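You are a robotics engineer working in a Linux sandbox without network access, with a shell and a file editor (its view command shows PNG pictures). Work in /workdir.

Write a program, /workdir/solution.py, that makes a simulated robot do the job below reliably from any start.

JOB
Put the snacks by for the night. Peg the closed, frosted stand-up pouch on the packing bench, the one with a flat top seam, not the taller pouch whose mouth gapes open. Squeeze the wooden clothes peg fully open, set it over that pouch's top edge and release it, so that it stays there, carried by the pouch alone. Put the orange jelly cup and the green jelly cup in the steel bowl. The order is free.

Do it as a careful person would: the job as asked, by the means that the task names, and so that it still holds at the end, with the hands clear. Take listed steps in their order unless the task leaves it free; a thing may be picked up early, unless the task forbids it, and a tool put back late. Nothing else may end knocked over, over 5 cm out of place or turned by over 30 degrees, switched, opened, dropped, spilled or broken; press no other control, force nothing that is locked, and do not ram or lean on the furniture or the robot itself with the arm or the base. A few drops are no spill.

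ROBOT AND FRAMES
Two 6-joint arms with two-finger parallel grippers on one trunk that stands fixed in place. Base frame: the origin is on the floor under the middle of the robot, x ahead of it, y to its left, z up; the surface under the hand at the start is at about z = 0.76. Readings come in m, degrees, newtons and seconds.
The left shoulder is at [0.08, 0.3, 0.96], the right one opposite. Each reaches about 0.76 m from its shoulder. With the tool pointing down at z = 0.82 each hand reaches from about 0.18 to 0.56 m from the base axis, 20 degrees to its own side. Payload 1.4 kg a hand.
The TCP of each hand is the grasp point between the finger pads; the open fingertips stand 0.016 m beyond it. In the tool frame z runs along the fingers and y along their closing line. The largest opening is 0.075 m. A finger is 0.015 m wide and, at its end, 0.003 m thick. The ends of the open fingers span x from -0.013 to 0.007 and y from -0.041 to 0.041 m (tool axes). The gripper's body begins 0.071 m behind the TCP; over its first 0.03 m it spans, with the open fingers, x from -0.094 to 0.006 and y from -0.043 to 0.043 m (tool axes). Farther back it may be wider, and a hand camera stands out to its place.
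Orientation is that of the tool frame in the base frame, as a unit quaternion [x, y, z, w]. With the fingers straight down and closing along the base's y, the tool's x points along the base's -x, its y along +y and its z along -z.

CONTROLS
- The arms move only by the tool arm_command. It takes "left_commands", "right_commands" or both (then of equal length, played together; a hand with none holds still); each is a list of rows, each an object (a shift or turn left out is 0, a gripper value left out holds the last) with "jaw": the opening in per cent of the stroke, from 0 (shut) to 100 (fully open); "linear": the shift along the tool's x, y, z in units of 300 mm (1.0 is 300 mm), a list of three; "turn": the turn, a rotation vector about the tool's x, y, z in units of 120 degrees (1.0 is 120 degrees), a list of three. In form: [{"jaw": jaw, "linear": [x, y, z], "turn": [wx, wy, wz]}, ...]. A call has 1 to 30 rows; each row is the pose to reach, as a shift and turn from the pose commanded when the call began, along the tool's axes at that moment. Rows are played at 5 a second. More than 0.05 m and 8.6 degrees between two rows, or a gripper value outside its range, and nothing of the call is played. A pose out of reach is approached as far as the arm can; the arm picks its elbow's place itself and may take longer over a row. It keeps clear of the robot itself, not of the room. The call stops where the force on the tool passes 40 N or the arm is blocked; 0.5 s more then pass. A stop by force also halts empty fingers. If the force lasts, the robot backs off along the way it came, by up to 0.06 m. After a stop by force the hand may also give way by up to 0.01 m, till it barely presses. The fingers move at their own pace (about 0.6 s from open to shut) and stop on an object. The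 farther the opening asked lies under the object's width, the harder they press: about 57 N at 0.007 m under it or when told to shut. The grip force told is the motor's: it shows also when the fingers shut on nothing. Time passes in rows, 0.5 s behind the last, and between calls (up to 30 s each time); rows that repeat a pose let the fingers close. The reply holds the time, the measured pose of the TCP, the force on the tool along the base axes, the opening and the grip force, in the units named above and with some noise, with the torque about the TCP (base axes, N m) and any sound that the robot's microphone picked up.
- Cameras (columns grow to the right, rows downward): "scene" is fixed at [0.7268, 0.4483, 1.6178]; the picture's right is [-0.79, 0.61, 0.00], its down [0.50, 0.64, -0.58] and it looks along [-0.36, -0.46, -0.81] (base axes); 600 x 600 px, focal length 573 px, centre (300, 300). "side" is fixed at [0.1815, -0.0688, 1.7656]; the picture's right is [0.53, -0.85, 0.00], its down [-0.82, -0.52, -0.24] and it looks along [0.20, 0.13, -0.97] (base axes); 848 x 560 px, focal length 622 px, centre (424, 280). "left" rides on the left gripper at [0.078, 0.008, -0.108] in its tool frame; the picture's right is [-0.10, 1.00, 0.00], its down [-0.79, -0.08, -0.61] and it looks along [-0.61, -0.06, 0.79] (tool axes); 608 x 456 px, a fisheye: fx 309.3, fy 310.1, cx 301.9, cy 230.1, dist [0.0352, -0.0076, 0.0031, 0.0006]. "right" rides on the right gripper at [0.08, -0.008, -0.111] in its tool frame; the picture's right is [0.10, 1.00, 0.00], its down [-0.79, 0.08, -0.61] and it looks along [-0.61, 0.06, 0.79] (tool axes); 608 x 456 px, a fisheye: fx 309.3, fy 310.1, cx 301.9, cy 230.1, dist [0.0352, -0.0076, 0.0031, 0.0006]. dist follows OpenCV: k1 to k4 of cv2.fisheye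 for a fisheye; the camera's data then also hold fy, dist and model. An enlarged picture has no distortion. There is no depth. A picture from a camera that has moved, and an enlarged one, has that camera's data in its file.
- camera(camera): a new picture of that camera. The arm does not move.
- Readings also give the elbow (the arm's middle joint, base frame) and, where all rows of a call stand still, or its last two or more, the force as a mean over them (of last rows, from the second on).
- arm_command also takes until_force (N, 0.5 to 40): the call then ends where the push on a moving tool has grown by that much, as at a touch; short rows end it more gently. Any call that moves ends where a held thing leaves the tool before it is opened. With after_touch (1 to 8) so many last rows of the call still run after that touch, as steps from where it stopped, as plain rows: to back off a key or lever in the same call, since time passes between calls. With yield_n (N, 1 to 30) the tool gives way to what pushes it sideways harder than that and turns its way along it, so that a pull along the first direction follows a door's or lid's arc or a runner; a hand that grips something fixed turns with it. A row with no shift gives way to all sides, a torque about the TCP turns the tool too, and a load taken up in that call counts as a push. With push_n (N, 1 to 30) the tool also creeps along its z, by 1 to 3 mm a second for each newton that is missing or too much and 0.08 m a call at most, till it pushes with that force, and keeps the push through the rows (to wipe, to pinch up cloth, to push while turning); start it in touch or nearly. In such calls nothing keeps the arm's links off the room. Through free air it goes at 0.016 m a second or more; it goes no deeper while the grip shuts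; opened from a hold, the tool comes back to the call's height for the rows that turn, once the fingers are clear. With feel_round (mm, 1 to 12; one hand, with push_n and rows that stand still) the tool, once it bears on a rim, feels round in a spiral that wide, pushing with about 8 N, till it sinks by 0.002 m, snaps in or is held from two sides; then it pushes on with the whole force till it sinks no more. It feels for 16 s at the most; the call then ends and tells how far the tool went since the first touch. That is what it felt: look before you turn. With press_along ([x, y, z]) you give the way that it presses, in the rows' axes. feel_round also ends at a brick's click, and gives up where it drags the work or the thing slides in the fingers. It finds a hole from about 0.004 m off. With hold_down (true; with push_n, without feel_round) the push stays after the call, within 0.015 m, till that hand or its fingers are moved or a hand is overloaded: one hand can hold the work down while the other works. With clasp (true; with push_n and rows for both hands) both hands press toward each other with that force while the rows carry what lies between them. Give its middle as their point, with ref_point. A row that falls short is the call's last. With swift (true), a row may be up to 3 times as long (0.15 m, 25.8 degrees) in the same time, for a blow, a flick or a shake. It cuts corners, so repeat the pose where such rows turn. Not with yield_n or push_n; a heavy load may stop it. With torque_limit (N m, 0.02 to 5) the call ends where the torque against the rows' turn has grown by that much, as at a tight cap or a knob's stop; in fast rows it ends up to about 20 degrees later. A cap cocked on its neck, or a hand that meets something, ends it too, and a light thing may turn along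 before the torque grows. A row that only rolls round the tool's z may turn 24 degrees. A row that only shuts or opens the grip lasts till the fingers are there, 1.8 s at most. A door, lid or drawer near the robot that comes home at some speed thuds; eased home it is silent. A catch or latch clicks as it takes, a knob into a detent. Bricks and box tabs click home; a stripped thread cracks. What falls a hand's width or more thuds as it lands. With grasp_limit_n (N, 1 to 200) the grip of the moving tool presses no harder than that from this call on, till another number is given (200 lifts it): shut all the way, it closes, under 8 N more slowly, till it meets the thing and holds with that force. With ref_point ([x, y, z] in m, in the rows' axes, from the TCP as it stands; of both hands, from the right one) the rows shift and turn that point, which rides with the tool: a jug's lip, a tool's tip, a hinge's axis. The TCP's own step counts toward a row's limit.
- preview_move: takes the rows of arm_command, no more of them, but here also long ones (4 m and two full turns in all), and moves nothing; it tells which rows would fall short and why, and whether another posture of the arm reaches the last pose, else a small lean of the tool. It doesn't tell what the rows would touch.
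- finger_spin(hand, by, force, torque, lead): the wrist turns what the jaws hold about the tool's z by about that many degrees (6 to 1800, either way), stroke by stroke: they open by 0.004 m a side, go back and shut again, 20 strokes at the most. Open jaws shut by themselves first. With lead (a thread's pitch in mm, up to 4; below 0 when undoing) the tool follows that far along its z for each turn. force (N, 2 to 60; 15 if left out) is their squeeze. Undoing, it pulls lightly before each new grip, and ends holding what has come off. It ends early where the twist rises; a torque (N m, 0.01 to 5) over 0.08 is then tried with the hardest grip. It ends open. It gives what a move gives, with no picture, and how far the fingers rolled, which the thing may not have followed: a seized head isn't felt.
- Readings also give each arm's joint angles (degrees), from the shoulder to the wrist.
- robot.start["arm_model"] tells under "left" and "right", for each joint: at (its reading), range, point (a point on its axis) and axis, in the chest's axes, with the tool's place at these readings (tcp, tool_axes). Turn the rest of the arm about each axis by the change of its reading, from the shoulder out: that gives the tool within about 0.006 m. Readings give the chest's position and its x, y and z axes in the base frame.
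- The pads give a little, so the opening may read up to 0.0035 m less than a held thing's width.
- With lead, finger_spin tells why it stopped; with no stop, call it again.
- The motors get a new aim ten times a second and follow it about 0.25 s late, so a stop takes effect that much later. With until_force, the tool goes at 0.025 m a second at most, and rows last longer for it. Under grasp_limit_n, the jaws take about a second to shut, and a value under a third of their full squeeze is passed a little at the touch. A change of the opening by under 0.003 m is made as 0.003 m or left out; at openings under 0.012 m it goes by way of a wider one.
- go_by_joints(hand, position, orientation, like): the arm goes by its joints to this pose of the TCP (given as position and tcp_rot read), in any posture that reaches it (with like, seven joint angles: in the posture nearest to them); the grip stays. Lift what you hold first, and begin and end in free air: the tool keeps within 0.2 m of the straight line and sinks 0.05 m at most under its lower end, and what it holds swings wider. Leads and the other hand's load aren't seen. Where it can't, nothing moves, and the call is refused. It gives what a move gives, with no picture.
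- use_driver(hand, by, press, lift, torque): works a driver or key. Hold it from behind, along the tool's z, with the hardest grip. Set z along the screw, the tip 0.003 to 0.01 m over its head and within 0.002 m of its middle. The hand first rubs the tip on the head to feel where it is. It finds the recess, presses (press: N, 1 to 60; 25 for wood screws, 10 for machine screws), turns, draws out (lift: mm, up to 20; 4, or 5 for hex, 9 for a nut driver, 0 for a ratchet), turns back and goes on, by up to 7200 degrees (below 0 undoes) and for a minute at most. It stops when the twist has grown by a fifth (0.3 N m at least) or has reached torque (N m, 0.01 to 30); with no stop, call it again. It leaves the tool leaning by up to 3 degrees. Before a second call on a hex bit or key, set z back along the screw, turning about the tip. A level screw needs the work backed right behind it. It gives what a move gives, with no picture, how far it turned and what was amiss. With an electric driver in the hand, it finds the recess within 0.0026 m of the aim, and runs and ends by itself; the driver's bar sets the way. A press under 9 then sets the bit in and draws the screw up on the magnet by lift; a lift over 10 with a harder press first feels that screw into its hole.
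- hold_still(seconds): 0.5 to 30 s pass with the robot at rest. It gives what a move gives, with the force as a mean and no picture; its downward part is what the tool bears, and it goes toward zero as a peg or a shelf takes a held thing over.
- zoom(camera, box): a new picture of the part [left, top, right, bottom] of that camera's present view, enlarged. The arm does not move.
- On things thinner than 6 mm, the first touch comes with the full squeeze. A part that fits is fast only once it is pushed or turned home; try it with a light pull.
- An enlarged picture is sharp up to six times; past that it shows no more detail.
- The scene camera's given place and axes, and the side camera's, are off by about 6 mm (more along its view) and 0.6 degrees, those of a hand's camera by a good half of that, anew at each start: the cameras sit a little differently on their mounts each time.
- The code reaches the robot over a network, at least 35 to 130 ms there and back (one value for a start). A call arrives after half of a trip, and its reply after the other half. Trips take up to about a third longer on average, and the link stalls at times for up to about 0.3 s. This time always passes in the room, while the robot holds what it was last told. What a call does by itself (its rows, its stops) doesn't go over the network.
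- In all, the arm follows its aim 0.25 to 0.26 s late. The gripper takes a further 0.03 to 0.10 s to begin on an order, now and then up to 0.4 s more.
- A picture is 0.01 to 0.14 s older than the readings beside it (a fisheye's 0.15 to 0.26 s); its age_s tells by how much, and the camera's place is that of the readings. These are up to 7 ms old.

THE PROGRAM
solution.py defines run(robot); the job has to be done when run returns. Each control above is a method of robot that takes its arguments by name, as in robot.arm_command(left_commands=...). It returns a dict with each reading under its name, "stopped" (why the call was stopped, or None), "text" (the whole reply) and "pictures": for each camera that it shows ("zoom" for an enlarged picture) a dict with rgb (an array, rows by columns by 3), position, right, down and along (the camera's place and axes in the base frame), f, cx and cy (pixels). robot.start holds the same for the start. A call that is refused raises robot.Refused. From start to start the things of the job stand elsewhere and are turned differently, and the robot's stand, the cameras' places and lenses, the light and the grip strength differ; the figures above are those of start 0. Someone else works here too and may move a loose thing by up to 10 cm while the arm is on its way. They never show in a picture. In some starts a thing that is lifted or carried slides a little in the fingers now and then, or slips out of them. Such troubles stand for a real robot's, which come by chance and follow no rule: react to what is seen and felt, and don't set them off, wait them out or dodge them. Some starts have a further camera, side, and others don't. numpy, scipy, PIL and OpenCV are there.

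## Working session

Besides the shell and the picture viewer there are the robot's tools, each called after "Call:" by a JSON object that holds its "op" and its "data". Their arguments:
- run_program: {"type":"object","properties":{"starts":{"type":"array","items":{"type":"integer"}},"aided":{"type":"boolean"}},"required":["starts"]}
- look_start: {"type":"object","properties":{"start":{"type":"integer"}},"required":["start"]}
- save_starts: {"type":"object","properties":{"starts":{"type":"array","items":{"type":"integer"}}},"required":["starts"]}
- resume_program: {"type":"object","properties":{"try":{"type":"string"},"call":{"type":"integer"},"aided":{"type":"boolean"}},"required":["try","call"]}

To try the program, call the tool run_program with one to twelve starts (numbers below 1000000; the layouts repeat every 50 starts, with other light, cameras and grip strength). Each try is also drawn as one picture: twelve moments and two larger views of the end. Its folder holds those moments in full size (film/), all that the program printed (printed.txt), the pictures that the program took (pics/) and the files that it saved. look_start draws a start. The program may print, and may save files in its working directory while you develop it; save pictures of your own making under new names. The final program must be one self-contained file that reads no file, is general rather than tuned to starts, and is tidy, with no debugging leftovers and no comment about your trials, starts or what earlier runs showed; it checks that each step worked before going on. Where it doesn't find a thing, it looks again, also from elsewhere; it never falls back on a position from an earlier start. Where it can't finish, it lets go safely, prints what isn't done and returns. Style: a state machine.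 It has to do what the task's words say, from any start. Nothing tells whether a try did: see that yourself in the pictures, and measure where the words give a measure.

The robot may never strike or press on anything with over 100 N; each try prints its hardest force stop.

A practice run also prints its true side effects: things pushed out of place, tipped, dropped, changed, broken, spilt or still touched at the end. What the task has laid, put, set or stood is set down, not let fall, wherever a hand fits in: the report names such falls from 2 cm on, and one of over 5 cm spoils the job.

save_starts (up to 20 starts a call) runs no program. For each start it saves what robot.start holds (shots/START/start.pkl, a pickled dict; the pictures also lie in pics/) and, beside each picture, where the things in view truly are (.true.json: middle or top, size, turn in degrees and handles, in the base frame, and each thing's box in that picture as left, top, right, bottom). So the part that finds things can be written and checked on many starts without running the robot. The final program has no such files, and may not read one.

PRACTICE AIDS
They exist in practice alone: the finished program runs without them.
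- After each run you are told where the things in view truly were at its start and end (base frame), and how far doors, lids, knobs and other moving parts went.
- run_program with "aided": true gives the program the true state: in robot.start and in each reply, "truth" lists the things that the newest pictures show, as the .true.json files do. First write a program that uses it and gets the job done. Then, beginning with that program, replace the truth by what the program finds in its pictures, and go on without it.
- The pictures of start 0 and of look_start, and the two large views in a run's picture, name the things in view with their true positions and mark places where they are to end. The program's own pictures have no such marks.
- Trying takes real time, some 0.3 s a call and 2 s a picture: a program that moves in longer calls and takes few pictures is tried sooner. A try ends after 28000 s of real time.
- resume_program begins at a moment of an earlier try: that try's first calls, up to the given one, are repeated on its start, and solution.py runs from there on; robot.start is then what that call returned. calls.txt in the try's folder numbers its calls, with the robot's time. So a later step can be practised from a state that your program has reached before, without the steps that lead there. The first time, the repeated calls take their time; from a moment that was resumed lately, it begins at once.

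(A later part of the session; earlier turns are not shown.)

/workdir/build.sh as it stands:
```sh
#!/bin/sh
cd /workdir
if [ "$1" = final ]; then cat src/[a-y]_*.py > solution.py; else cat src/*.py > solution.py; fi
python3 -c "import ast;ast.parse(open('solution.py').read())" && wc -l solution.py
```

```bash
cd /workdir && cat src/z_debug.py; cat st.sh lg.sh
```

```text
# ---- development hooks
import os, functools, pickle, time as _time, traceback
np.set_printoptions(precision=1, suppress=True, linewidth=200)
_S = dict(n=0, truth=None, link=None, pic=0)
def _true(name):
    key = dict(green='jelly cup', orange='jelly cup', peg='clothes peg', pouch='green wafer roll pouch', bowl='steel mixing bowl')[name.split()[0]]
    return [t for t in (_S['truth'] or []) if t['name'] == key]
class _Spy:
    def __init__(s, r): s.r = r; s.start = r.start; s.Refused = r.Refused
    def __getattr__(s, k):
        f = getattr(s.r, k)
        def g(**kw):
            o = f(**kw); _S['n'] += 1
            if 'truth' in o and o.get('pictures'): _S['truth'] = o['truth']
            if o.get('pictures'): _S['cam'] = kw['camera']
            if o.get('stopped'): print('   STOP', o['stopped'])
            if 'sound' in o.get('text', '') or 'heard' in o.get('text', ''): print('   SOUND', [l for l in o['text'].split('\n') if 'sound' in l or 'heard' in l])
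            return o
        return g
def _wrap_fit(fname, pieces, name):
    f = globals()[fname]
    def g(view, *a, **k):
        place, q = f(view, *a, **k)
        nm = a[0].split()[0] if name is None else name
        cam = _S.get('cam'); txt = ''
        T = _true(nm)
        if T and 'yaw' in T[0]:
            t = min(T, key=lambda t: norm(np.array(t['centre']) - at(place)))
            dz = dict(green=0.011, orange=0.011, peg=-0.003, pouch=-0.0245, bowl=-0.045)[nm]
            txt = f" err {(at(place) + [0, 0, dz] - t['centre']) * 1000} yaw {(heading(place) - t['yaw'] + 180) % 360 - 180:.1f} ttilt {t['tilt']}"
        if cam in ('left', 'right'):
            txt += f" intool {at(inverse(_S['link'].arms[cam].tool) @ place) * 1000} up {place[2, :3] * 57.3}"
        _S['pic'] += 1
        print(f"  [{_S['n']}] #{_S['pic']} {cam} {nm} q={q:.2f} at {at(place) * 1000}{txt}")
        if cam not in ('left', 'right') and q > 0.8 or 'see_mouth' in [x.name for x in traceback.extract_stack()] and nm == 'peg': return place, q
        im = np.ascontiguousarray((view.rgb[..., ::-1] * 255).astype(np.uint8))
        P = pieces(a, k)
        pts = carry(place, outline(view, P, place, 0.0015 if nm != 'bowl' else 0.008) if P else np.r_[ROLL_ENDS, grid(np.linspace(-.065, .065, 40), [0], [0.0545]).T])
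        for u in view.project(pts).clip(-5000, 5000): cv2.circle(im, np.int32(np.round(u * 8)), 10, (0, 0, 255), -1, cv2.LINE_AA, 3)
        cv2.imwrite(f"fit{_S['pic']:03d}_{cam}_{nm}_{q:.2f}.jpg", im)
        if cam in ('left', 'right') or q < 0.6:
            pickle.dump(dict(f=fname, data=view.data, frame=view.frame, gain=_S['link'].gains[cam], a=a, k=k, out=(place, q), truth=T, tool=_S['link'].arms[cam].tool if cam in ('left', 'right') else None), open(f"fit{_S['pic']:03d}.pkl", 'wb'))
        return place, q
    globals()[fname] = g
_wrap_fit('fit_cup', lambda a, k: CUP, None)
_wrap_fit('fit_open_peg', lambda a, k: peg_slats(PEG_OPEN), 'peg')
_wrap_fit('fit_lying_peg', lambda a, k: peg_slats(), 'peg')
_wrap_fit('fit_bowl', lambda a, k: [circle(BOWL_RIM, count=72)], 'bowl')
_wrap_fit('fit_pouch', lambda a, k: None, 'pouch')
def _wrap(cls, name, after=None):
    f = getattr(cls, name)
    @functools.wraps(f)
    def g(s, *a, **k):
        if after is None: print(f"[{_S['n']}] t={s.link.readings['time']} {name.upper()} {s.todo} {s.arm and s.arm.name}")
        o = f(s, *a, **k)
        if after: print(f"  [{_S['n']}] {name}", after(s, a, o))
        return o
    setattr(cls, name, g)
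for _n in ('prepare', 'choose', 'inspect', 'take', 'close_in', 'lift', 'approach', 'relay', 'put_in_bowl', 'hand_over', 'squeeze', 'hover', 'feel_edge', 'straddle', 'ease', 'let_go', 'check_peg', 'recover', 'give_up', 'search'):
    if hasattr(Job, _n): _wrap(Job, _n)
_wrap(Arm, 'grip', lambda s, a, o: f"{s.name} {a} -> {o} F={s.link.readings[s.name + '_grasp_force']}" + (f' z={at(s.tool @ s.held.grip @ MOUTH)[Z] * 1000:.1f}' if s.held else ''))
_wrap(Arm, 'line', lambda s, a, o: f"{s.name} left {untwist(inverse(s.tool) @ a[0]) * [1000, 1000, 1000, 1, 1, 1]} F={s.link.readings[s.name + '_contact_force']} w={s.width}")
_wrap(Job, 'calibrate', lambda s, a, o: s.link.offsets[a[0].name] * 1000)
_wrap(Job, 'dab', lambda s, a, o: f'{np.array(a) * 1000} -> {np.array(o) * 1000} edge {(s.edge or 0) * 1000:.1f}')
_wrap(Job, 'choose_taker', lambda s, a, o: f'{s.taker.name}')
for _n in ('into_bowl', 'onto_bench', 'vantage'): _wrap(Planner, _n, lambda s, a, o: f'{a[0].name} {o[0]:.2f}')
def _mouth(s, a, o):
    txt = f"{at(o) * 1000} tip {o[Y, X] * 57.3:.1f} lean {o[X, X] * 57.3:.1f} skew {o[Y, Y] * 57.3:.1f} w={a[0].width}"
    j, p = [t for t in _S['truth'] or [] if t['name'] == 'clothes peg jaw'], _true('pouch')
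    if j and p and 'yaw' in p[0]:
        F = shift(*p[0]['centre']) @ turn(Z, p[0]['yaw'])
        if F[:3, X] @ s.pouch[:3, X] < 0: F = F @ turn(Z, 180)
        tv = carry(inverse(F @ shift(z=0.0255) @ SEAM), [j[0]['pivot']])[0] - [0, 0, 0.036]
        ev = at(o @ inverse(MOUTH)) - [0, 0, 0.036]
        txt += f" | pivot est {ev * 1000} true {tv * 1000} jaw {j[0]['now']} ptilt {p[0]['tilt']}"
    elif p: txt += ' SOFT' * ('yaw' not in p[0])
    return txt
_wrap(Job, 'see_mouth', _mouth)
_pc = peg_cover
def peg_cover(v, g, r):
    o = _pc(v, g, r); print('  truth', [(t.get('pivot'), t.get('now'), t.get('tilt'), t['centre']) for t in _S['truth'] or [] if 'peg' in t['name'] or 'green w' in t['name']]); print(f'  cover {o:.2f}'); cv2.imwrite(f"cover{_S['n']}.jpg", (v.rgb[..., ::-1] * 255).astype(np.uint8))
    pickle.dump(dict(data=v.data, frame=v.frame, gain=_S['link'].gains[_S['cam']], a=(g, r)), open(f"cover{_S['n']}.pkl", 'wb')); return o
_wrap(Job, 'trim_cameras', lambda s, a, o: f'{s.link.offsets[s.link.fixed[0]] * 1000}')
if os.path.exists('/workdir/near.txt'):
    _bw = Planner.bowl_ways
    def _near(s, arm, grip, out, *a):
        w, c = _bw(s, arm, grip, out, *a); return w, c + 100 * (out > -0.028)
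    Planner.bowl_ways = _near
_ib = Planner.into_bowl
def _into(s, arm, grip):
    o = _ib(s, arm, grip)
    if o[1] is not None: _S['way'] = o[1][0]
    return o
Planner.into_bowl = _into
def _report(s, arm, tag):
    if arm.held is not None and arm.held.name in CUPS and 'put_in_bowl' in [x.name for x in traceback.extract_stack()] and os.path.exists('/workdir/todo.txt'):
        b = at(s.places['bowl']); v = s.link.look('scene', b, 0.2)
        cv2.imwrite(f"way{_S['n']:03d}.jpg", (v.rgb[..., ::-1] * 255).astype(np.uint8))
        mid = lambda tool: (carry(tool @ arm.held.grip, [(0, 0, 0.011)])[0] - b) * 1000
        txt = f"  RELEASE {tag} {_S['n']} plan {mid(_S['way'])} read {mid(arm.tool)}"
        T, B = _true('green'), _true('bowl')
        if B:
            if B[0]['tilt'] == 0: _S['b0'] = np.array(B[0]['centre'])
            txt += f" bowltilt {B[0]['tilt']} moved {(B[0]['centre'] - _S.get('b0', 0)) * 1000}"
        if T and B:
            t = min(T, key=lambda t: norm(np.array(t['centre']) - at(arm.tool)))
            c = (np.array(t['centre']) - _S.get('b0', 0) - [0, 0, 0.045]) * 1000
            txt += f" true {c} wallgap {94 - norm(c + [0, 0, 3]):.1f} cuptilt {t['tilt']}"
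        print(txt)
_rel, _fl = Job.release, Job.feel_load
def _release(s, arm): _report(s, arm, 'end'); _rel(s, arm)
def _feel(s, arm): _fl(s, arm); _report(s, arm, 'way')
Job.release, Job.feel_load = _release, _feel
_fe = fork_evidence
def fork_evidence(v, p):
    o = _fe(v, p); print(f'  fork {o:.3f}'); return o
_dl = Job.deliver
_S['dropped'] = set()
def _deliver(s):
    if not os.path.exists('/workdir/drop.txt') or s.task in _S['dropped']: return _dl(s)
    _S['dropped'].add(s.task); arm = s.arm; rng = np.random.default_rng(int(abs(at(arm.tool)).sum() * 1e5)); n = 40000
    if s.task == 'peg':
        xy = at(s.places['pouch'])[:2] + rng.uniform(-.12, .12, (n, 2))
        loads = shift(*xy.T, BENCH + 0.03) @ turn(Z, rng.uniform(0, 360, n)) @ FINGERS_DOWN @ turn(Y, rng.uniform(-50, 30, n)) @ turn(X, rng.uniform(-25, 25, n)) @ pose(-at(arm.held.grip)) @ arm.held.grip
        pts = carry(loads, grid(np.linspace(-.036, .036, 5), [0], [0]).T)
        ok = distance_to('pouch', s.places['pouch'], pts).min(1) < 0.016
    else:
        xy = rng.uniform((.33, -.2), (.48, .2), (n, 2))
        loads = shift(*xy.T, BENCH + 0.05) @ turn(Z, rng.uniform(0, 360, n)) @ turn(Y, rng.uniform(80, 105, n)) @ turn(Z, rng.uniform(0, 360, n))
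        ok = s.plan.room(at(loads)) > 0.08
    tools = (loads @ inverse(arm.held.grip))[ok]; tools = tools[arm.solve(tools)[1] > 5][:3000]
    tools = tools[s.plan.clearance(arm, arm.solve(tools)[0], 0.03) > 0.002]
    print(f'  [{_S["n"]}] DROP options', len(tools))
    if not len(tools): return _dl(s)
    s.travel(arm, tools[0]); s.release(arm); s.robot.hold_still(seconds=1)
    raise Setback('dropped on purpose')
Job.deliver = _deliver
def run(robot):
    import io, contextlib
    with open('log.txt', 'w', buffering=1) as log, contextlib.redirect_stdout(log):
        spy = _Spy(robot)
        if os.path.exists('/workdir/noside.txt') and 'side' in spy.start['pictures'] and (int(spy.start['left_position'][0] * 1e4 + .5) % 2 or 'all' in open('/workdir/noside.txt').read()):
            spy.start = dict(spy.start, pictures={k: v for k, v in spy.start['pictures'].items() if k != 'side'}); print('no side')
        job = Job(spy); _S['link'] = job.link
        if os.environ.get('X') or os.path.exists('/workdir/todo.txt'): job.todo = open('/workdir/todo.txt').read().strip().split(','); globals()['MOST_STEPS'] = 70
        try: job.run()
        except Exception: traceback.print_exc(file=log)
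    L = open('log.txt').read().split('\n')
    print('\n'.join(l[:150] for l in L if l and not l.startswith(('[', '  [', '  fork', '  cover', '  RELEASE', '  truth', '   SOUND')))[-500:])
import os
#!/bin/sh
# st.sh run: states, troubles and grips in one line each
grep -E "^\[|^[a-z]|STOP|grip .*\(0," runs/$1/log.txt | grep -vE "CHOOSE|PREPARE|CLOSE_IN|LIFT|RECOVER|\(0, (3|28|14)\)|\(0,\)" | sed -E "s/ t=[0-9.]+//; s/\['.*'\]//; s/; the commanded.*//; s/ +/ /g; s/ F=.*//" | tr '\n' '|' | fold -w 4000; echo
#!/bin/sh
# lg.sh run from to [pattern to drop]
awk -v a=$2 -v b=$3 '{ if (match($0,/\[[0-9]+\]/)) n=substr($0,RSTART+1,RLENGTH-2)+0; if (n>=a && n<=b) print }' runs/$1/log.txt | grep -vE " side | scene |${4:-ZZZ}" | sed -E 's/ +/ /g; s/ttilt/tt/; s/ptilt/pt/' | cut -c1-${5:-170}
```

```bash
cd /workdir && echo peg > todo.txt && ./build.sh && cat src/b_vision.py
```

```text
1932 solution.py
# ------------------------------------------------------------------ seeing

COLOURS = {  # ranges of hue, saturation and value
    'green cup': ((118, 170), (0.42, 1), (0.12, 1)),
    'orange cup': ((12, 36), (0.42, 1), (0.12, 1)),
    'wood': ((30, 55), (0.21, 0.8), (0.12, 1)),
    'rolls': ((62, 116), (0.25, 1), (0.15, 1)),
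    'teal': ((165, 195), (0.25, 0.7), (0.2, 1)),
    'bench': ((196, 216), (0.33, 1), (0.2, 1)),
    'grey': ((0, 360), (0, 0.3), (0, 1)),
}
BENCH_BLUE = np.array([0.59, 1.0, 1.26])


class Lens:
    """A camera's place and projection."""

    def __init__(self, picture):
        self.data = picture
        self.size = np.array(picture['rgb'].shape[1::-1])
        self.frame = pose(picture['position'], np.stack([picture[k] for k in ('right', 'down', 'along')], 1))

    def project(self, points):
        """The pixels at which points appear."""
        local = (np.asarray(points) - at(self.frame)) @ self.frame[:3, :3]
        radius = norm(local[..., :2], axis=-1, keepdims=True) + 1e-12
        angle = np.minimum(np.arctan2(radius, local[..., 2:]), 1.5)
        if self.data.get('model') == 'fisheye':
            spread = angle * np.polyval([*self.data['dist'][::-1], 1], angle ** 2)
        else:
            spread = np.tan(angle)
        focal = [self.data['f'], self.data.get('fy', self.data['f'])]
        centre = [self.data['cx'] - 0.5, self.data['cy'] - 0.5]
        return local[..., :2] / radius * spread * focal + centre

    def scale(self, point):
        """Pixels per metre at a point."""
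        return self.data['f'] / norm(point - at(self.frame))

    def shows(self, points):
        pixels = self.project(points)
        return ((pixels > 1) & (pixels < self.size - 2)).all(-1)


class View(Lens):
    """A picture with its camera."""

    def __init__(self, picture, gain=1.0):
        super().__init__(picture)
        self.rgb = cv2.GaussianBlur(np.float32(unclip(picture['rgb'] / 255) * gain).clip(0, 1), (0, 0), 0.7)
        self.hsv = cv2.cvtColor(self.rgb, cv2.COLOR_RGB2HSV)

    def read(self, image, points):
        """The image's values where the points appear, zero outside the picture."""
        pixels = np.moveaxis(self.project(points), -1, 0)[::-1]
        return map_coordinates(image, pixels, np.float32, order=1)

    def flatten(self, image, frame, half, step):
        """The image laid onto a square in the frame's xy plane."""
        ticks = np.arange(-round(half / step), round(half / step) + 1) * step
        x, y = np.meshgrid(ticks, ticks)
        return self.read(image, carry(frame, np.stack([x, y, 0 * x], -1)))

    def tones(self, points=None):
        """Brightness and tint of all pixels, or at points, scaled so that alike surfaces differ by under one."""
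        rgb = self.rgb if points is None else np.stack([self.read(plane, points) for plane in cv2.split(self.rgb)], -1)
        logs = np.log(rgb + 0.05)
        level = logs.mean(-1, keepdims=True)
        return np.concatenate([level / 0.35, (logs - level) / 0.1], -1)

    def colour(self, name):
        low, high = np.array(COLOURS[name], float).T
        mask = cv2.inRange(self.hsv, low, high) // 255
        return mask | grow(self.data['rgb'].min(-1) > 240, 1) if name == 'grey' else mask


def unclip(rgb):
    """Restores the channels that glare has cut off, as the blue bench or else a warm surface would have them."""
    (red, green, blue), (warm, green_cut, blue_cut) = np.moveaxis([rgb, rgb > 0.98], -1, 1)
    cool = blue_cut > warm
    green = np.maximum(green, green_cut * (cool * red / BENCH_BLUE[0] + warm * 1.5 * blue))
    red, blue = np.maximum(red, warm * (1.8 * green - 0.8 * blue)), np.maximum(blue, cool * BENCH_BLUE[2] * green)
    return np.stack([red, green, blue], -1)


def white_balance(picture):
    """Gains that bring the bench's blue close to its usual hue, and dim it if it is too bright."""
    view = View(picture, 0.5)
    blue = 2 * view.rgb[cv2.inRange(view.hsv, (185, 0.3, 0.17), (225, 0.8, 1)) > 0]
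    if len(blue) < 1000:
        return np.ones(3)
    blue = np.median(blue, 0)
    return (BENCH_BLUE * blue[1] / blue) ** 0.85 * min(0.72 / blue[1], 1)


def disc(radius):
    return cv2.getStructuringElement(cv2.MORPH_ELLIPSE, (2 * int(round(radius)) + 1,) * 2)


def grow(mask, pixels):
    return cv2.dilate(mask.astype(np.uint8), disc(pixels))


def solid(view, mask, scale):
    """A mask without specks and holes, its edge moved to halfway between the colours on either side."""
    mask = cv2.morphologyEx(np.uint8(mask), cv2.MORPH_OPEN, disc(0.0003 * scale))
    inside, outside = cv2.erode(mask, disc(2)), 1 - grow(mask, 3)
    unlike = []
    for part in (inside, outside):
        colour = cv2.GaussianBlur(view.rgb * part[..., None], (0, 0), 3)
        weight = cv2.GaussianBlur(np.float32(part), (0, 0), 3)[..., None] + 1e-9
        unlike.append(norm(view.rgb - colour / weight, axis=-1))
    return binary_fill_holes(inside | (1 - outside) & (unlike[0] < unlike[1]))


def blobs(view, colour, height, around, half, step=0.001):
    """Patches of a colour on a level plane, as (pose, length, width, area)."""
    plane = shift(around[0], around[1], height)
    flat = (view.flatten(view.colour(colour), plane, half, step) > 0.5).astype(np.uint8)
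    flat = cv2.morphologyEx(flat, cv2.MORPH_CLOSE, np.ones((3, 3)))
    for contour in cv2.findContours(flat, cv2.RETR_EXTERNAL, cv2.CHAIN_APPROX_SIMPLE)[0]:
        (column, row), sides, angle = cv2.minAreaRect(contour)
        place = plane @ shift(column * step - half, row * step - half)
        yield (place @ turn(Z, angle + 90 * (sides[1] > sides[0])), max(sides) * step,
               min(sides) * step, cv2.contourArea(contour) * step ** 2)


def stencil(flat, points, step):
    """For each spot of a flattened image, the image's mean over the points laid around that spot."""
    cells = np.round(np.asarray(points)[:, :2] / step).astype(int)
    border, size = abs(cells).max(), len(flat)
    padded = np.pad(flat, border)
    return sum(padded[row:row + size, column:column + size] for column, row in cells + border) / len(cells)


def peaks(votes, least, spacing, step):
    """Up to three highest spots of a flattened image, as (shift from its middle, row, column)."""
    votes, middle = np.float32(votes), len(votes) // 2
    for _ in range(3):
        row, column = np.unravel_index(votes.argmax(), votes.shape)
        if votes[row, column] > least:
            yield shift((column - middle) * step, (row - middle) * step), row, column
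        cv2.circle(votes, (int(column), int(row)), round(spacing / step), 0, -1)


def outline(view, pieces, frame, spacing):
    """Points, in the body's frame, on the outline of a body made of convex pieces."""
    flats = [view.project(carry(frame, piece)).astype(np.float32) for piece in pieces]
    hulls = [cv2.convexHull(flat, returnPoints=False)[:, 0] for flat in flats]
    result = []
    for k, (piece, hull) in enumerate(zip(pieces, hulls)):
        points = np.concatenate([np.linspace(a, b, int(norm(b - a) / spacing) + 1, endpoint=False)
                                 for a, b in zip(piece[hull], piece[np.roll(hull, 1)])])
        others = [flats[j][hulls[j]] for j in range(len(pieces)) if j != k]
        result += [point for point, pixel in zip(points, view.project(carry(frame, points)))
                   if all(cv2.pointPolygonTest(other, tuple(pixel), True) < -1 for other in others)]
    return np.array(result)


def soften(errors):
    """Residuals whose squares grow only slowly for outliers."""
    return np.sign(errors) * np.sqrt(np.log1p(errors ** 2))


def refine(residuals, start):
    """Least squares on parameters that are counted in their own standard deviations."""
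    def total(x):
        return np.r_[residuals(x), x]

    def slope(x):
        return np.stack([(total(x + d) - total(x - d)) / 0.02 for d in 0.01 * np.eye(len(x))], 1)

    return least_squares(total, start, slope, method='lm', max_nfev=25).x


def fit_outline(view, mask, hidden, pieces, guess, doubt, grain):
    """Moves a body until its outline lies on the mask's edge.

    doubt: how far the guess may be off, as a twist in the body's frame.
    Returns the pose and the share of the outline that agrees with the picture.
    """
    mask = mask.astype(np.uint8)
    edge = (cv2.distanceTransform(1 - mask, cv2.DIST_L2, 0) - cv2.distanceTransform(mask, cv2.DIST_L2, 0)
            + mask - 0.5) / view.scale(at(guess))
    grain = max(grain, 0.8 / view.scale(at(guess)))
    step, doubt = np.zeros(6), np.array(doubt, float)
    for tolerance in (8 * grain, 3 * grain, grain, grain):
        frame = guess @ twist(step * doubt)
        every = outline(view, pieces, frame, 3 * grain)
        placed = carry(frame, every)
        points = every[view.shows(placed) & (view.read(hidden, placed) < 0.5)]
        if len(points) < 12:
            return guess, 0.0

        def errors(step):
            return view.read(edge, carry(guess @ twist(step * doubt), points))

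        step = refine(lambda step: 12 / np.sqrt(len(points)) * soften(errors(step) / tolerance), step)
    agreeing = np.sum(abs(errors(step)) < 2 * grain)
    return guess @ twist(step * doubt), agreeing / max(len(points), 0.5 * len(every))


def rough_cups(view, colour, around, half):
    """Patches that may be the cup: vivid, or amid bare bench. The likeliest first."""
    middle, rated = grid(*[np.linspace(-0.012, 0.012, 7)] * 2, [0.012]).T, []
    for place, length, width, area in blobs(view, colour, BENCH + 0.008, around, half):
        if 0.018 < length < 0.06 and width > 0.013 and area > 0.0002 and area > 0.55 * length * width:
            cup = pose([*at(place)[:2], BENCH])
            vivid = np.percentile(view.read(view.hsv[..., 1], carry(cup, middle)), 85)
            rated.append((2 * vivid + view.read(view.colour('bench'), carry(cup, circle(0.035))).mean(), cup))
    return [cup for rating, cup in sorted(rated, key=first, reverse=True) if rating > 1.25]


def rough_pegs(view, around, half, step=0.002):
    """Wooden bars of the peg's length, the likeliest first."""
    plane = shift(around[0], around[1], BENCH + PEG_HALF[Z])
    wood = view.flatten(view.colour('wood') * (view.rgb[..., 1] - view.rgb[..., 2]), plane, half, step)
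    wood = np.minimum(wood, 0.18) / 0.18
    bare = stencil(view.flatten(view.colour('bench'), plane, half, step), circle(0.045, count=16), step)
    thirds = [grid(middle + np.array([-0.008, 0, 0.008]), (-0.002, 0.002), [0]).T for middle in (-0.023, 0, 0.023)]
    flanks = [grid(np.linspace(-0.03, 0.03, 5), [side], [0]).T for side in (-0.018, 0.018)]
    flanks += [grid(end * np.array([0.042, 0.048, 0.054]), [0], [0]).T for end in (-1, 1)]
    turns = turn(Z, np.arange(0, 180, 7.5))
    votes = np.array([np.min([stencil(wood, carry(turned, part), step) for part in thirds], 0)
                      - 0.5 * np.sum([stencil(wood, carry(turned, part), step) for part in flanks], 0)
                      for turned in turns])
    return [plane @ spot @ turns[votes[:, row, column].argmax()]
            for spot, row, column in peaks(votes.max(0) * (0.4 + bare), 0.15, 0.04, step)]


def rough_pouches(view, around, half):
    """Patches of the green wafer rolls, which only the closed pouch holds."""
    return [pose([*at(place)[:2], BENCH + ROLLS_HEIGHT]) for place, length, _, area
            in blobs(view, 'rolls', BENCH + 0.065, around, half, 0.002) if area > 0.0012 and length < 0.25]


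def rough_bowls(view, around, half, step=0.004):
    """The circle on the rim's level that is grey inside and coloured outside."""
    plane, grey = shift(around[0], around[1], BENCH + BOWL_HEIGHT), view.colour('grey')
    inside, outside = (view.flatten(image, plane, half + BOWL_RIM, step) for image in (grey, 1 - grey))
    votes = np.mean([stencil(inside, [0.92 * point], step) * stencil(outside, [1.08 * point], step)
                     for point in circle(BOWL_RIM)], 0)
    return [plane @ spot for spot, *_ in peaks(votes, 0.35, 0.1, step)][:1]


def cup_in_bowl(view, colour, bowl, step=0.002):
    """Where a patch of the cup's colour lies on the steel of the bowl's bottom, or None."""
    plane = bowl @ shift(z=0.01 - BOWL_DEPTH)
    sight = at(view.frame) - at(plane)
    if sight[Z] < 0.9 * norm(sight[:2]):
        return None
    jelly, steel = (view.flatten(view.colour(name), plane, 0.1, step) for name in (colour, 'grey'))
    votes = stencil(jelly, np.r_[circle(0.004, count=4), circle(0.008, count=8)], step)
    votes *= stencil(steel, circle(0.028, count=16), step)
    return next((plane @ spot @ shift(z=-0.01) for spot, *_ in peaks(votes, 0.25, 0.02, step)
                 if norm(at(spot)) < 0.065), None)


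def find_sealer(views):
    """The middle of the sealer's teal base, or None."""
    base = SEALER_HALF * grid(np.linspace(-1, 1, 12), (-1, 0, 1), (-1, 0, 1)).T
    lever = carry(SEALER_LEVER, grid(np.linspace(-0.05, 0.15, 10), (-0.015, 0, 0.015), (-0.01, 0.01)).T)
    x, y = grid(np.arange(0.5, 1.0, 0.01), np.arange(-0.7, 0.0, 0.01))
    places = shift(x, y, BENCH + SEALER_HALF[Z])
    points = carry(places, np.r_[base, lever])
    votes = sum(view.read(view.colour('teal') - view.colour('bench').astype(np.float32), points).mean(1)
                for view in views)
    return places[votes.argmax()] if votes.max() > 0.1 else None


def fit_cup(view, colour, guess, doubt):
    """Fits the cup by its jelly and the pale flange around that."""
    scale = view.scale(at(guess))
    near = np.zeros(view.rgb.shape[:2], np.uint8)
    cv2.circle(near, np.int32(view.project(at(guess) + 0.008 * UP)), int(0.03 * scale), 1, -1)
    body = cv2.morphologyEx(view.colour(colour) & near, cv2.MORPH_CLOSE, disc(0.002 * scale))
    body = binary_fill_holes(body)
    if guess[Z, Z] > 0.7:  # else more of the flange may show
        near = grow(body, 0.004 * scale)
    mask = binary_fill_holes(body | near & (view.rgb[..., 0] > 0.62 * view.rgb[..., 2]))
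    return fit_outline(view, mask, 0 * near, CUP, guess, doubt, 0.0005)


def fit_any_cup(view, colour, foot, doubt):
    """Fits the cup standing on its flange or, if that fits badly, in the other ways it can rest."""
    upright, lying, inverted = RESTS[colour]
    place, quality = fit_cup(view, colour, foot @ upright, doubt)
    if quality > 0.8:
        return place, quality
    guesses = [foot @ inverted, *(foot @ turn(Z, np.arange(0, 360, 45)) @ lying)]
    tipped = max((fit_cup(view, colour, guess, np.r_[doubt[:3], 10, 3, 10]) for guess in guesses), key=second)
    return tipped if tipped[1] > max(quality + 0.15, 0.7) else (place, quality)


def fit_bowl(view, guess, doubt):
    """Fits the bowl by its rim."""
    grey = cv2.morphologyEx(view.colour('grey'), cv2.MORPH_CLOSE, disc(0.004 * view.scale(at(guess))))
    return fit_outline(view, grey, 0 * grey, [circle(BOWL_RIM, count=72)], guess, doubt, 0.0015)


def fit_lying_peg(view, guess, doubt):
    """Fits the peg on the bench, whose blue also sets off the shaded sides."""
    scale, sight = view.scale(at(guess)), at(view.frame) - at(guess)
    wood = solid(view, view.colour('wood'), scale)
    dark = cv2.erode(np.uint8(view.hsv[..., 2] < 0.4), disc(0.0007 * scale))
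    whole = grow(wood, 0.012 * scale) & (view.rgb[..., 0] > 0.75 * view.rgb[..., 2])
    whole = binary_fill_holes(cv2.morphologyEx(whole, cv2.MORPH_CLOSE, disc(0.0012 * scale)))
    nearer = pose(1.5 * doubt[Z] * sight / norm(sight)) @ guess
    fits = (fit_outline(view, mask, dark & ~grow(mask, 0.0007 * scale), peg_slats(), start, doubt, 0.0003)
            for mask, start in ((whole, guess), (whole, nearer), (wood, guess)))
    place, quality = max(fits, key=second)
    beyond = carry(place, grid((-0.05, -0.043, 0.043, 0.05), [0], [0]).T)
    runs_on = view.read(np.uint8(~wood), beyond).max() < 0.5  # as the bench's wooden edge does
    return place, 0.0 if runs_on else quality


def near_face(view, peg):
    """The y of the peg's side that faces the camera."""
    return np.sign(carry(inverse(peg), [at(view.frame)])[0, Y]) * PEG_HALF[Y]


def along_slats(opening, x, y, z):
    """Points given for one slat of the shut peg, on both slats of the opened one."""
    points = carry(turn(Y, -opening / 2), grid(x, [y], [z]).T)
    return np.array([points, points * [1, 1, -1]])


def jaw_tones(view, peg):
    """The tones of four parts of the open peg's jaws, as the light falls on them."""
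    points = along_slats(PEG_OPEN, np.linspace(0.006, 0.031, 10), near_face(view, peg), 0.003)
    return np.median(view.tones(carry(peg, points)).reshape(4, 5, -1), 1)


def unlikeness(tones, samples):
    return np.min([norm(tones - sample, axis=-1) for sample in samples], 0)


def fit_open_peg(view, guess, doubt):
    """Fits the peg in the hand by its jaws; the fingers shade its tails. The doubt counts about the pinched spot."""
    scale, unlike = view.scale(at(guess)), unlikeness(view.tones(), jaw_tones(view, guess))
    tails = np.zeros(unlike.shape, np.uint8)
    cv2.circle(tails, np.int32(view.project(at(guess @ shift(-0.028)))), int(0.022 * scale), 1, -1)
    slats = [carry(inverse(PINCH), slat) for slat in peg_slats(PEG_OPEN)]
    masks = (solid(view, unlike < limit, scale) for limit in (0.5, 0.9))
    fits = (fit_outline(view, mask, tails, slats, guess @ PINCH, doubt, 0.0003) for mask in masks)
    pinch, quality = max(fits, key=second)
    return pinch @ inverse(PINCH), quality


def fork_evidence(view, peg):
    """Above zero if the gap between the peg's tails shows at its -x end, below if at its +x end."""
    def shade(along, across):
        points = carry(peg, grid(along, [near_face(view, peg)], across).T)
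        red, blue = (np.log(view.read(view.rgb[..., channel], points) + 0.05) for channel in (0, 2))
        return np.stack([red, 2 * (red - blue)], 1)

    oddness = []
    for end in (-1, 1):
        wood = np.median(shade(end * np.linspace(0.006, 0.014, 9), (-0.004, -0.003, 0.003, 0.004)), 0)
        gap = shade(end * np.linspace(0.02, 0.034, 15), (-0.002, -0.0015, -0.001, 0.001, 0.0015, 0.002))
        oddness.append(norm(gap - wood, axis=1).mean())
    return oddness[0] - oddness[1]


def orient_peg(view, peg):
    """Fits the peg with its mouth and hinge each way round; returns the likeliest fit."""
    ways = [peg @ turn(Z, yaw) @ turn(X, roll) for roll in (0, 90) for yaw in (0, 180)]
    fits = [fit_lying_peg(view, way, (0.005, 0.005, 0.008, 3, 3, 3)) for way in ways]
    return max(fits, key=lambda fit: fit[1] + 0.3 * fork_evidence(view, fit[0]))


def peg_cover(view, guess, wood, reach=0.012):
    """The largest share of the clamped peg, near a guess, that has the wood's tones and stands out."""
    ticks = np.arange(-reach, reach, 0.001)
    moves = grid(ticks, ticks, [0]).T @ view.frame[:3, :3].T
    pegs = (pose(moves) @ guess)[:, None, None] @ turn(Y, np.arange(-12, 13, 2))[:, None]
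    along, face = np.linspace(-0.014, 0.032, 12), near_face(view, guess)
    inside, beside = (view.tones(carry(pegs, along_slats(PEG_ON_SEAM, along, face, z))) for z in (0.0035, 0.0085))
    leeway = np.array([2, 1.5, 1.5, 1.5])
    wooden, distinct = unlikeness(inside / leeway, wood / leeway) < 1, norm(inside - beside, axis=-1) > 0.6
    return np.mean(wooden & distinct, (-1, -2)).max()


def find_fingertips(view, tool, width):
    """Where the corners of both fingertips appear, near where they should be; or None."""
    blue, green, red = view.rgb[..., 2], view.rgb[..., 1], view.rgb[..., 0]
    brightness = view.hsv[..., 2] + 3 * np.maximum(np.maximum(red, green) - blue - 0.04, 0)
    half, step, tips = 0.016, 0.0001, []
    for side in (-1, 1):
        plane = tool @ shift(0.006, side * (width / 2 + 0.0016), 0.016) @ turn(Y, -31)
        flat = view.flatten(brightness, plane, half, step)
        dark = np.uint8(flat < np.mean(np.percentile(flat, (2, 60))))
        labels = cv2.connectedComponents(cv2.morphologyEx(dark, cv2.MORPH_OPEN, disc(3)))[1]
        base = labels[:, 0][labels[:, 0] > 0]
        if not len(base):
            return None
        rows, columns = np.nonzero(labels == np.bincount(base).argmax())
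        seen = np.array([columns.max(), rows[columns > columns.max() - 8].mean()]) * step - half
        tips.append((at(plane), at(plane @ shift(*seen))))
    return np.swapaxes(tips, 0, 1)


def ring_likeness(view, frame, half, step):
    """How much each spot of a square in the frame's xy plane looks like the end of a wafer roll."""
    flat = view.flatten(view.rgb[..., 1] - 0.6 * view.rgb[..., 2], frame, half, step)
    ticks = np.arange(-round(0.006 / step), round(0.006 / step) + 1) * step
    radius = np.hypot(*np.meshgrid(ticks, ticks))
    hole, wall = radius < 0.0031, (radius > 0.0039) & (radius < 0.006)

    def mean(image, where):
        return cv2.filter2D(image, -1, np.float32(where / where.sum()))

    variance = np.maximum(mean(flat ** 2, hole | wall) - mean(flat, hole | wall) ** 2, 0)
    return (mean(flat, wall) - mean(flat, hole)) / (2.2 * np.sqrt(variance + 1.5e-4))


def match_pouch(view, guess, reach, headings, step=0.0005):
    """Slides and turns the pattern of roll ends around a guess to where it fits best."""
    border = round(0.045 / step)
    likeness = cv2.dilate(ring_likeness(view, guess, reach + 0.045, step), disc(0.0012 / step))
    turns = turn(Z, np.array(headings))
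    votes = np.array([stencil(likeness, carry(turned, ROLL_ENDS), step)[border:-border, border:-border]
                      for turned in turns])
    spot, row, column = next(peaks(votes.max(0), -np.inf, reach, step))
    return guess @ spot @ turns[votes[:, row, column].argmax()]


def fit_pouch(view, guess, doubt, step=0.0002):
    """Refines the pouch's pose on its roll ends; returns it and the share of them that agree."""
    x, doubt = np.zeros(6), np.array(doubt, float)
    for reach in (0.003, 0.002, 0.0015):
        frame, count, ends, spots = guess @ twist(x * doubt), round(reach / step), [], []
        for end in ROLL_ENDS:
            likeness = ring_likeness(view, frame @ pose(end), reach + 0.006, step)[30:-30, 30:-30]
            row, column = np.unravel_index(likeness.argmax(), likeness.shape)
            if likeness.max() > 0.5:
                ends.append(end)
                spots.append(end + [(column - count) * step, (row - count) * step, 0])
        if len(ends) < 5:
            return guess, 0.0
        pixels = view.project(carry(frame, spots))

        def errors(x):
            return (view.project(carry(guess @ twist(x * doubt), ends)) - pixels) / view.scale(at(guess))

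        x = refine(lambda x: 4 * soften(errors(x).ravel() / (0.25 * reach)), x)
    return guess @ twist(x * doubt), np.sum(norm(errors(x), axis=1) < 0.0007) / len(ROLL_ENDS)


def seek_pouch(view, guess, reach):
    """Fits the pouch from close by; the camera may be pitched, nearer or farther than its readings tell."""
    best = guess, 0.0
    for farther, pitch in itertools.product((0, 0.015, -0.015), (0, -3.5, 3.5, -7, 7)):
        start = view.frame @ turn(X, pitch) @ shift(z=farther) @ inverse(view.frame) @ guess
        rough = match_pouch(view, start, reach, range(-10, 11, 2))
        best = max(best, fit_pouch(view, rough, (0.005, 0.005, 0.008, 3, 3, 3)), key=second)
        if best[1] > 0.65:
            break
    return best
```

Call:
{"op": "run_program", "data": {"starts": [700,703,707,710,713], "aided": true}}

```text
start 700: the program ran to its end; ended at 559 s after 313 calls; force stops 0; side effects: none; picture: runs/115_start700/film.png
truly, at the start (base frame, m): clothes peg jaw middle [0.34, 0.041, 0.769], turned to -0.0 degrees (shut 0.0, open 12.0); clothes peg middle [0.34, 0.036, 0.763], turned 86.0 degrees; green wafer roll pouch middle [0.479, 0.111, 0.84], turned -2.0 degrees; jelly cup middle [0.464, 0.33, 0.771], turned -63.0 degrees; steel mixing bowl middle [0.628, -0.046, 0.805], turned 6.0 degrees; jelly cup middle [0.389, -0.115, 0.771], turned -42.0 degrees; sealer timer dial middle [0.561, -0.365, 0.791], turned to 0.0 degrees (shut 0.0, open 240.0); memo pad middle [0.579, 0.33, 0.764], turned -110.0 degrees; clear wrapper middle [0.621, 0.361, 0.76], its own corners [[0.588, 0.399, 0.76], [0.58, 0.33, 0.76], [0.655, 0.322, 0.76], [0.662, 0.391, 0.76]], 100% lying open; sealer arm middle [0.713, -0.37, 0.902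], turned to -0.0 degrees (shut 0.0, open 20.0); heat sealer middle [0.73, -0.37, 0.809], turned -90.0 degrees; tea carton flap middle [0.727, 0.212, 0.768], turned to 52.0 degrees (shut 0.0, open 88.0); foil tea packet middle [0.795, 0.217, 0.77], turned 94.0 degrees; tea carton middle [0.793, 0.217, 0.772], turned 94.0 degrees
truly, at the end (base frame, m): clothes peg jaw middle [0.459, 0.109, 0.947], turned to 6.7 degrees (shut 0.0, open 12.0); clothes peg middle [0.459, 0.115, 0.952], turned 119.0 degrees; green wafer roll pouch middle [0.479, 0.111, 0.84], turned -2.0 degrees; jelly cup middle [0.464, 0.33, 0.771], turned -63.0 degrees; steel mixing bowl middle [0.645, -0.05, 0.805], turned 1.0 degrees; jelly cup middle [0.389, -0.115, 0.771], turned -42.0 degrees; sealer timer dial middle [0.561, -0.365, 0.791], turned to 0.0 degrees (shut 0.0, open 240.0); memo pad middle [0.579, 0.33, 0.764], turned -110.0 degrees; sealer arm middle [0.713, -0.37, 0.902], turned to -0.0 degrees (shut 0.0, open 20.0); clear wrapper middle [0.621, 0.361, 0.76], its own corners [[0.588, 0.399, 0.76], [0.58, 0.33, 0.76], [0.655, 0.322, 0.76], [0.662, 0.391, 0.76]], 100% lying open
truly, parts that move: clothes peg jaw turns from 0 (shut) to 12 (open) degrees: -0 at the start, -0 to 12 on the way, 6.7 at the end; sealer timer dial turns from 0 (shut) to 240 (open) degrees: 0 at the start, 0 to 0 on the way, 0 at the end; sealer arm turns from 0 (shut) to 20 (open) degrees: -0 at the start, -0 to -0 on the way, -0 at the end; tea carton flap turns from 0 (shut) to 88 (open) degrees: 52 at the start, 52 to 52 on the way, 52 at the end
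take: the peg is not where it was
_deliver: dropped on purpose
close_in: the fingers do not get to the peg
close_in: the fingers do not get to the peg
take: there is no room to take the peg
take: the peg is not where it was
All done.

start 703: the program ran to its end; ended at 301 s after 163 calls; force stops 0; side effects: none; picture: runs/115_start703/film.png
truly, at the start (base frame, m): clothes peg jaw middle [0.36, 0.077, 0.769], turned to -0.0 degrees (shut 0.0, open 12.0); clothes peg middle [0.357, 0.081, 0.763], turned -47.0 degrees; green wafer roll pouch middle [0.578, 0.104, 0.84], turned 11.0 degrees; jelly cup middle [0.331, 0.185, 0.771], turned 170.0 degrees; steel mixing bowl middle [0.692, -0.184, 0.805], turned -106.0 degrees; jelly cup middle [0.451, -0.254, 0.771], turned 132.0 degrees; memo pad middle [0.579, 0.23, 0.764], turned -110.0 degrees; sealer timer dial middle [0.561, -0.465, 0.791], turned to 0.0 degrees (shut 0.0, open 240.0); clear wrapper middle [0.621, 0.261, 0.76], its own corners [[0.588, 0.299, 0.76], [0.58, 0.23, 0.76], [0.655, 0.222, 0.76], [0.662, 0.291, 0.76]], 100% lying open; sealer arm middle [0.713, -0.47, 0.902], turned to -0.0 degrees (shut 0.0, open 20.0); heat sealer middle [0.73, -0.47, 0.809], turned -90.0 degrees; tea carton flap middle [0.727, 0.112, 0.768], turned to 52.0 degrees (shut 0.0, open 88.0)
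truly, at the end (base frame, m): clothes peg jaw middle [0.555, 0.103, 0.949], turned to 6.0 degrees (shut 0.0, open 12.0); clothes peg middle [0.557, 0.097, 0.954], turned -143.0 degrees; green wafer roll pouch middle [0.578, 0.104, 0.84], turned 10.0 degrees; jelly cup middle [0.331, 0.185, 0.771], turned 170.0 degrees; steel mixing bowl middle [0.692, -0.184, 0.805], turned -106.0 degrees; jelly cup middle [0.451, -0.254, 0.771], turned 132.0 degrees; sealer timer dial middle [0.561, -0.465, 0.791], turned to 0.0 degrees (shut 0.0, open 240.0); memo pad middle [0.579, 0.23, 0.764], turned -110.0 degrees; clear wrapper middle [0.621, 0.261, 0.76], its own corners [[0.588, 0.299, 0.76], [0.58, 0.23, 0.76], [0.655, 0.222, 0.76], [0.662, 0.291, 0.76]], 100% lying open; sealer arm middle [0.713, -0.47, 0.902], turned to -0.0 degrees (shut 0.0, open 20.0)
truly, parts that move: clothes peg jaw turns from 0 (shut) to 12 (open) degrees: -0 at the start, -0 to 12 on the way, 6 at the end; sealer timer dial turns from 0 (shut) to 240 (open) degrees: 0 at the start, 0 to 0 on the way, 0 at the end; sealer arm turns from 0 (shut) to 20 (open) degrees: -0 at the start, -0 to -0 on the way, -0 at the end; tea carton flap turns from 0 (shut) to 88 (open) degrees: 52 at the start, 52 to 52 on the way, 52 at the end
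no side
_deliver: dropped on purpose
All done.

start 707: the program ran to its end; ended at 598 s after 359 calls; force stops 0; side effects: none; picture: runs/115_start707/film.png
truly, at the start (base frame, m): clothes peg jaw middle [0.363, 0.069, 0.769], turned to -0.0 degrees (shut 0.0, open 12.0); clothes peg middle [0.367, 0.071, 0.763], turned -151.0 degrees; green wafer roll pouch middle [0.485, 0.106, 0.84], turned 63.0 degrees; jelly cup middle [0.306, 0.134, 0.771], turned -79.0 degrees; steel mixing bowl middle [0.578, -0.192, 0.805], turned -129.0 degrees; jelly cup middle [0.354, -0.072, 0.771], turned -92.0 degrees; memo pad middle [0.579, 0.28, 0.764], turned -110.0 degrees; sealer timer dial middle [0.561, -0.415, 0.791], turned to 0.0 degrees (shut 0.0, open 240.0); clear wrapper middle [0.621, 0.311, 0.76], its own corners [[0.588, 0.349, 0.76], [0.58, 0.28, 0.76], [0.655, 0.272, 0.76], [0.662, 0.341, 0.76]], 100% lying open; sealer arm middle [0.713, -0.42, 0.902], turned to -0.0 degrees (shut 0.0, open 20.0); heat sealer middle [0.73, -0.42, 0.809], turned -90.0 degrees; tea carton flap middle [0.727, 0.162, 0.768], turned to 52.0 degrees (shut 0.0, open 88.0); foil tea packet middle [0.795, 0.167, 0.77], turned 94.0 degrees; tea carton middle [0.793, 0.167, 0.772], turned 94.0 degrees
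truly, at the end (base frame, m): clothes peg jaw middle [0.479, 0.092, 0.951], turned to 6.2 degrees (shut 0.0, open 12.0); clothes peg middle [0.473, 0.095, 0.955], turned -127.0 degrees; green wafer roll pouch middle [0.485, 0.106, 0.84], turned 61.0 degrees; jelly cup middle [0.306, 0.134, 0.771], turned -79.0 degrees; steel mixing bowl middle [0.616, -0.183, 0.805], turned -135.0 degrees; jelly cup middle [0.354, -0.072, 0.771], turned -92.0 degrees; sealer timer dial middle [0.561, -0.415, 0.791], turned to 0.0 degrees (shut 0.0, open 240.0); memo pad middle [0.579, 0.28, 0.764], turned -110.0 degrees; sealer arm middle [0.713, -0.42, 0.902], turned to -0.0 degrees (shut 0.0, open 20.0); clear wrapper middle [0.621, 0.311, 0.76], its own corners [[0.588, 0.349, 0.76], [0.58, 0.28, 0.76], [0.655, 0.272, 0.76], [0.662, 0.341, 0.76]], 100% lying open
truly, parts that move: clothes peg jaw turns from 0 (shut) to 12 (open) degrees: -0 at the start, -0 to 12 on the way, 6.2 at the end; sealer timer dial turns from 0 (shut) to 240 (open) degrees: 0 at the start, 0 to 0 on the way, 0 at the end; sealer arm turns from 0 (shut) to 20 (open) degrees: -0 at the start, -0 to -0 on the way, -0 at the end; tea carton flap turns from 0 (shut) to 88 (open) degrees: 52 at the start, 52 to 52 on the way, 52 at the end
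_deliver: dropped on purpose
close_in: the peg is not where it was
lift: the peg is not in the right hand
lift: the peg is not in the right hand
lift: the peg is not in the right hand
lift: the peg is not in the right hand
take: the peg is not where it was
Not done: the peg on the closed pouch

start 710: the program ran to its end; ended at 211 s after 145 calls; force stops 0; side effects: peg is still touched; picture: runs/115_start710/film.png
truly, at the start (base frame, m): clothes peg jaw middle [0.362, -0.066, 0.769], turned to -0.0 degrees (shut 0.0, open 12.0); clothes peg middle [0.36, -0.07, 0.763], turned 66.0 degrees; green wafer roll pouch middle [0.492, 0.059, 0.84], turned 11.0 degrees; jelly cup middle [0.457, 0.171, 0.771], turned -81.0 degrees; steel mixing bowl middle [0.63, -0.125, 0.805], turned -103.0 degrees; jelly cup middle [0.444, -0.223, 0.771], turned 18.0 degrees; memo pad middle [0.579, 0.28, 0.764], turned -110.0 degrees; sealer timer dial middle [0.561, -0.415, 0.791], turned to 0.0 degrees (shut 0.0, open 240.0); clear wrapper middle [0.621, 0.311, 0.76], its own corners [[0.588, 0.349, 0.76], [0.58, 0.28, 0.76], [0.655, 0.272, 0.76], [0.662, 0.341, 0.76]], 100% lying open; sealer arm middle [0.713, -0.42, 0.902], turned to -0.0 degrees (shut 0.0, open 20.0); heat sealer middle [0.73, -0.42, 0.809], turned -90.0 degrees; tea carton flap middle [0.727, 0.162, 0.768], turned to 52.0 degrees (shut 0.0, open 88.0); foil tea packet middle [0.795, 0.167, 0.77], turned 94.0 degrees; tea carton middle [0.793, 0.167, 0.772], turned 94.0 degrees
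truly, at the end (base frame, m): clothes peg jaw middle [0.358, -0.325, 1.042], turned to -0.0 degrees (shut 0.0, open 12.0); clothes peg middle [0.356, -0.325, 1.05], turned -3.0 degrees; green wafer roll pouch middle [0.492, 0.059, 0.84], turned 11.0 degrees; jelly cup middle [0.457, 0.171, 0.771], turned -81.0 degrees; steel mixing bowl middle [0.63, -0.125, 0.805], turned -103.0 degrees; jelly cup middle [0.444, -0.223, 0.771], turned 18.0 degrees; sealer timer dial middle [0.561, -0.415, 0.791], turned to 0.0 degrees (shut 0.0, open 240.0); memo pad middle [0.579, 0.28, 0.764], turned -110.0 degrees; sealer arm middle [0.713, -0.42, 0.902], turned to -0.0 degrees (shut 0.0, open 20.0); clear wrapper middle [0.621, 0.311, 0.76], its own corners [[0.588, 0.349, 0.76], [0.58, 0.28, 0.76], [0.655, 0.272, 0.76], [0.662, 0.341, 0.76]], 100% lying open
truly, parts that move: clothes peg jaw turns from 0 (shut) to 12 (open) degrees: -0 at the start, -0 to -0 on the way, -0 at the end; sealer timer dial turns from 0 (shut) to 240 (open) degrees: 0 at the start, 0 to 0 on the way, 0 at the end; sealer arm turns from 0 (shut) to 20 (open) degrees: -0 at the start, -0 to -0 on the way, -0 at the end; tea carton flap turns from 0 (shut) to 88 (open) degrees: 52 at the start, 52 to 52 on the way, 52 at the end
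set the peg down
relay: no place to set the peg down
recover: no place to set the peg down
relay: no place to set the peg down
relay: no place to set the peg down
relay: no place to set the peg down
recover: no place to set the peg down
relay: no place to set the peg down
recover: no place to set the peg down
recover: no place to set the peg down
recover: no place to set the peg down
recover: no place to set the peg down
recover: no place to set the peg down
Not done: the peg on the closed pouch

start 713: the program ran to its end; ended at 398 s after 220 calls; force stops 0; side effects: none; picture: runs/115_start713/film.png
truly, at the start (base frame, m): clothes peg jaw middle [0.394, -0.039, 0.769], turned to -0.0 degrees (shut 0.0, open 12.0); clothes peg middle [0.392, -0.034, 0.763], turned -71.0 degrees; green wafer roll pouch middle [0.541, 0.08, 0.84], turned -28.0 degrees; jelly cup middle [0.502, 0.185, 0.771], turned 155.0 degrees; steel mixing bowl middle [0.761, -0.149, 0.805], turned -120.0 degrees; jelly cup middle [0.478, -0.247, 0.771], turned 105.0 degrees; sealer timer dial middle [0.611, -0.365, 0.791], turned to 0.0 degrees (shut 0.0, open 240.0); memo pad middle [0.629, 0.33, 0.764], turned -110.0 degrees; clear wrapper middle [0.671, 0.361, 0.76], its own corners [[0.638, 0.399, 0.76], [0.63, 0.33, 0.76], [0.705, 0.322, 0.76], [0.712, 0.391, 0.76]], 100% lying open; sealer arm middle [0.763, -0.37, 0.902], turned to -0.0 degrees (shut 0.0, open 20.0); heat sealer middle [0.78, -0.37, 0.809], turned -90.0 degrees; tea carton flap middle [0.777, 0.212, 0.768], turned to 52.0 degrees (shut 0.0, open 88.0)
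truly, at the end (base frame, m): clothes peg jaw middle [0.519, 0.096, 0.949], turned to 5.8 degrees (shut 0.0, open 12.0); clothes peg middle [0.516, 0.089, 0.954], turned -137.0 degrees; green wafer roll pouch middle [0.541, 0.08, 0.84], turned -28.0 degrees; jelly cup middle [0.502, 0.185, 0.771], turned 155.0 degrees; steel mixing bowl middle [0.761, -0.149, 0.805], turned -120.0 degrees; jelly cup middle [0.478, -0.247, 0.771], turned 105.0 degrees; sealer timer dial middle [0.611, -0.365, 0.791], turned to 0.0 degrees (shut 0.0, open 240.0); memo pad middle [0.629, 0.33, 0.764], turned -110.0 degrees; sealer arm middle [0.763, -0.37, 0.902], turned to -0.0 degrees (shut 0.0, open 20.0); clear wrapper middle [0.671, 0.361, 0.76], its own corners [[0.638, 0.399, 0.76], [0.63, 0.33, 0.76], [0.705, 0.322, 0.76], [0.712, 0.391, 0.76]], 100% lying open
truly, parts that move: clothes peg jaw turns from 0 (shut) to 12 (open) degrees: -0 at the start, -0 to 12 on the way, 5.8 at the end; sealer timer dial turns from 0 (shut) to 240 (open) degrees: 0 at the start, 0 to 0 on the way, 0 at the end; sealer arm turns from 0 (shut) to 20 (open) degrees: -0 at the start, -0 to -0 on the way, -0 at the end; tea carton flap turns from 0 (shut) to 88 (open) degrees: 52 at the start, 52 to 52 on the way, 52 at the end
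no side
close_in: the peg is not where it was
_deliver: dropped on purpose
All done.
```

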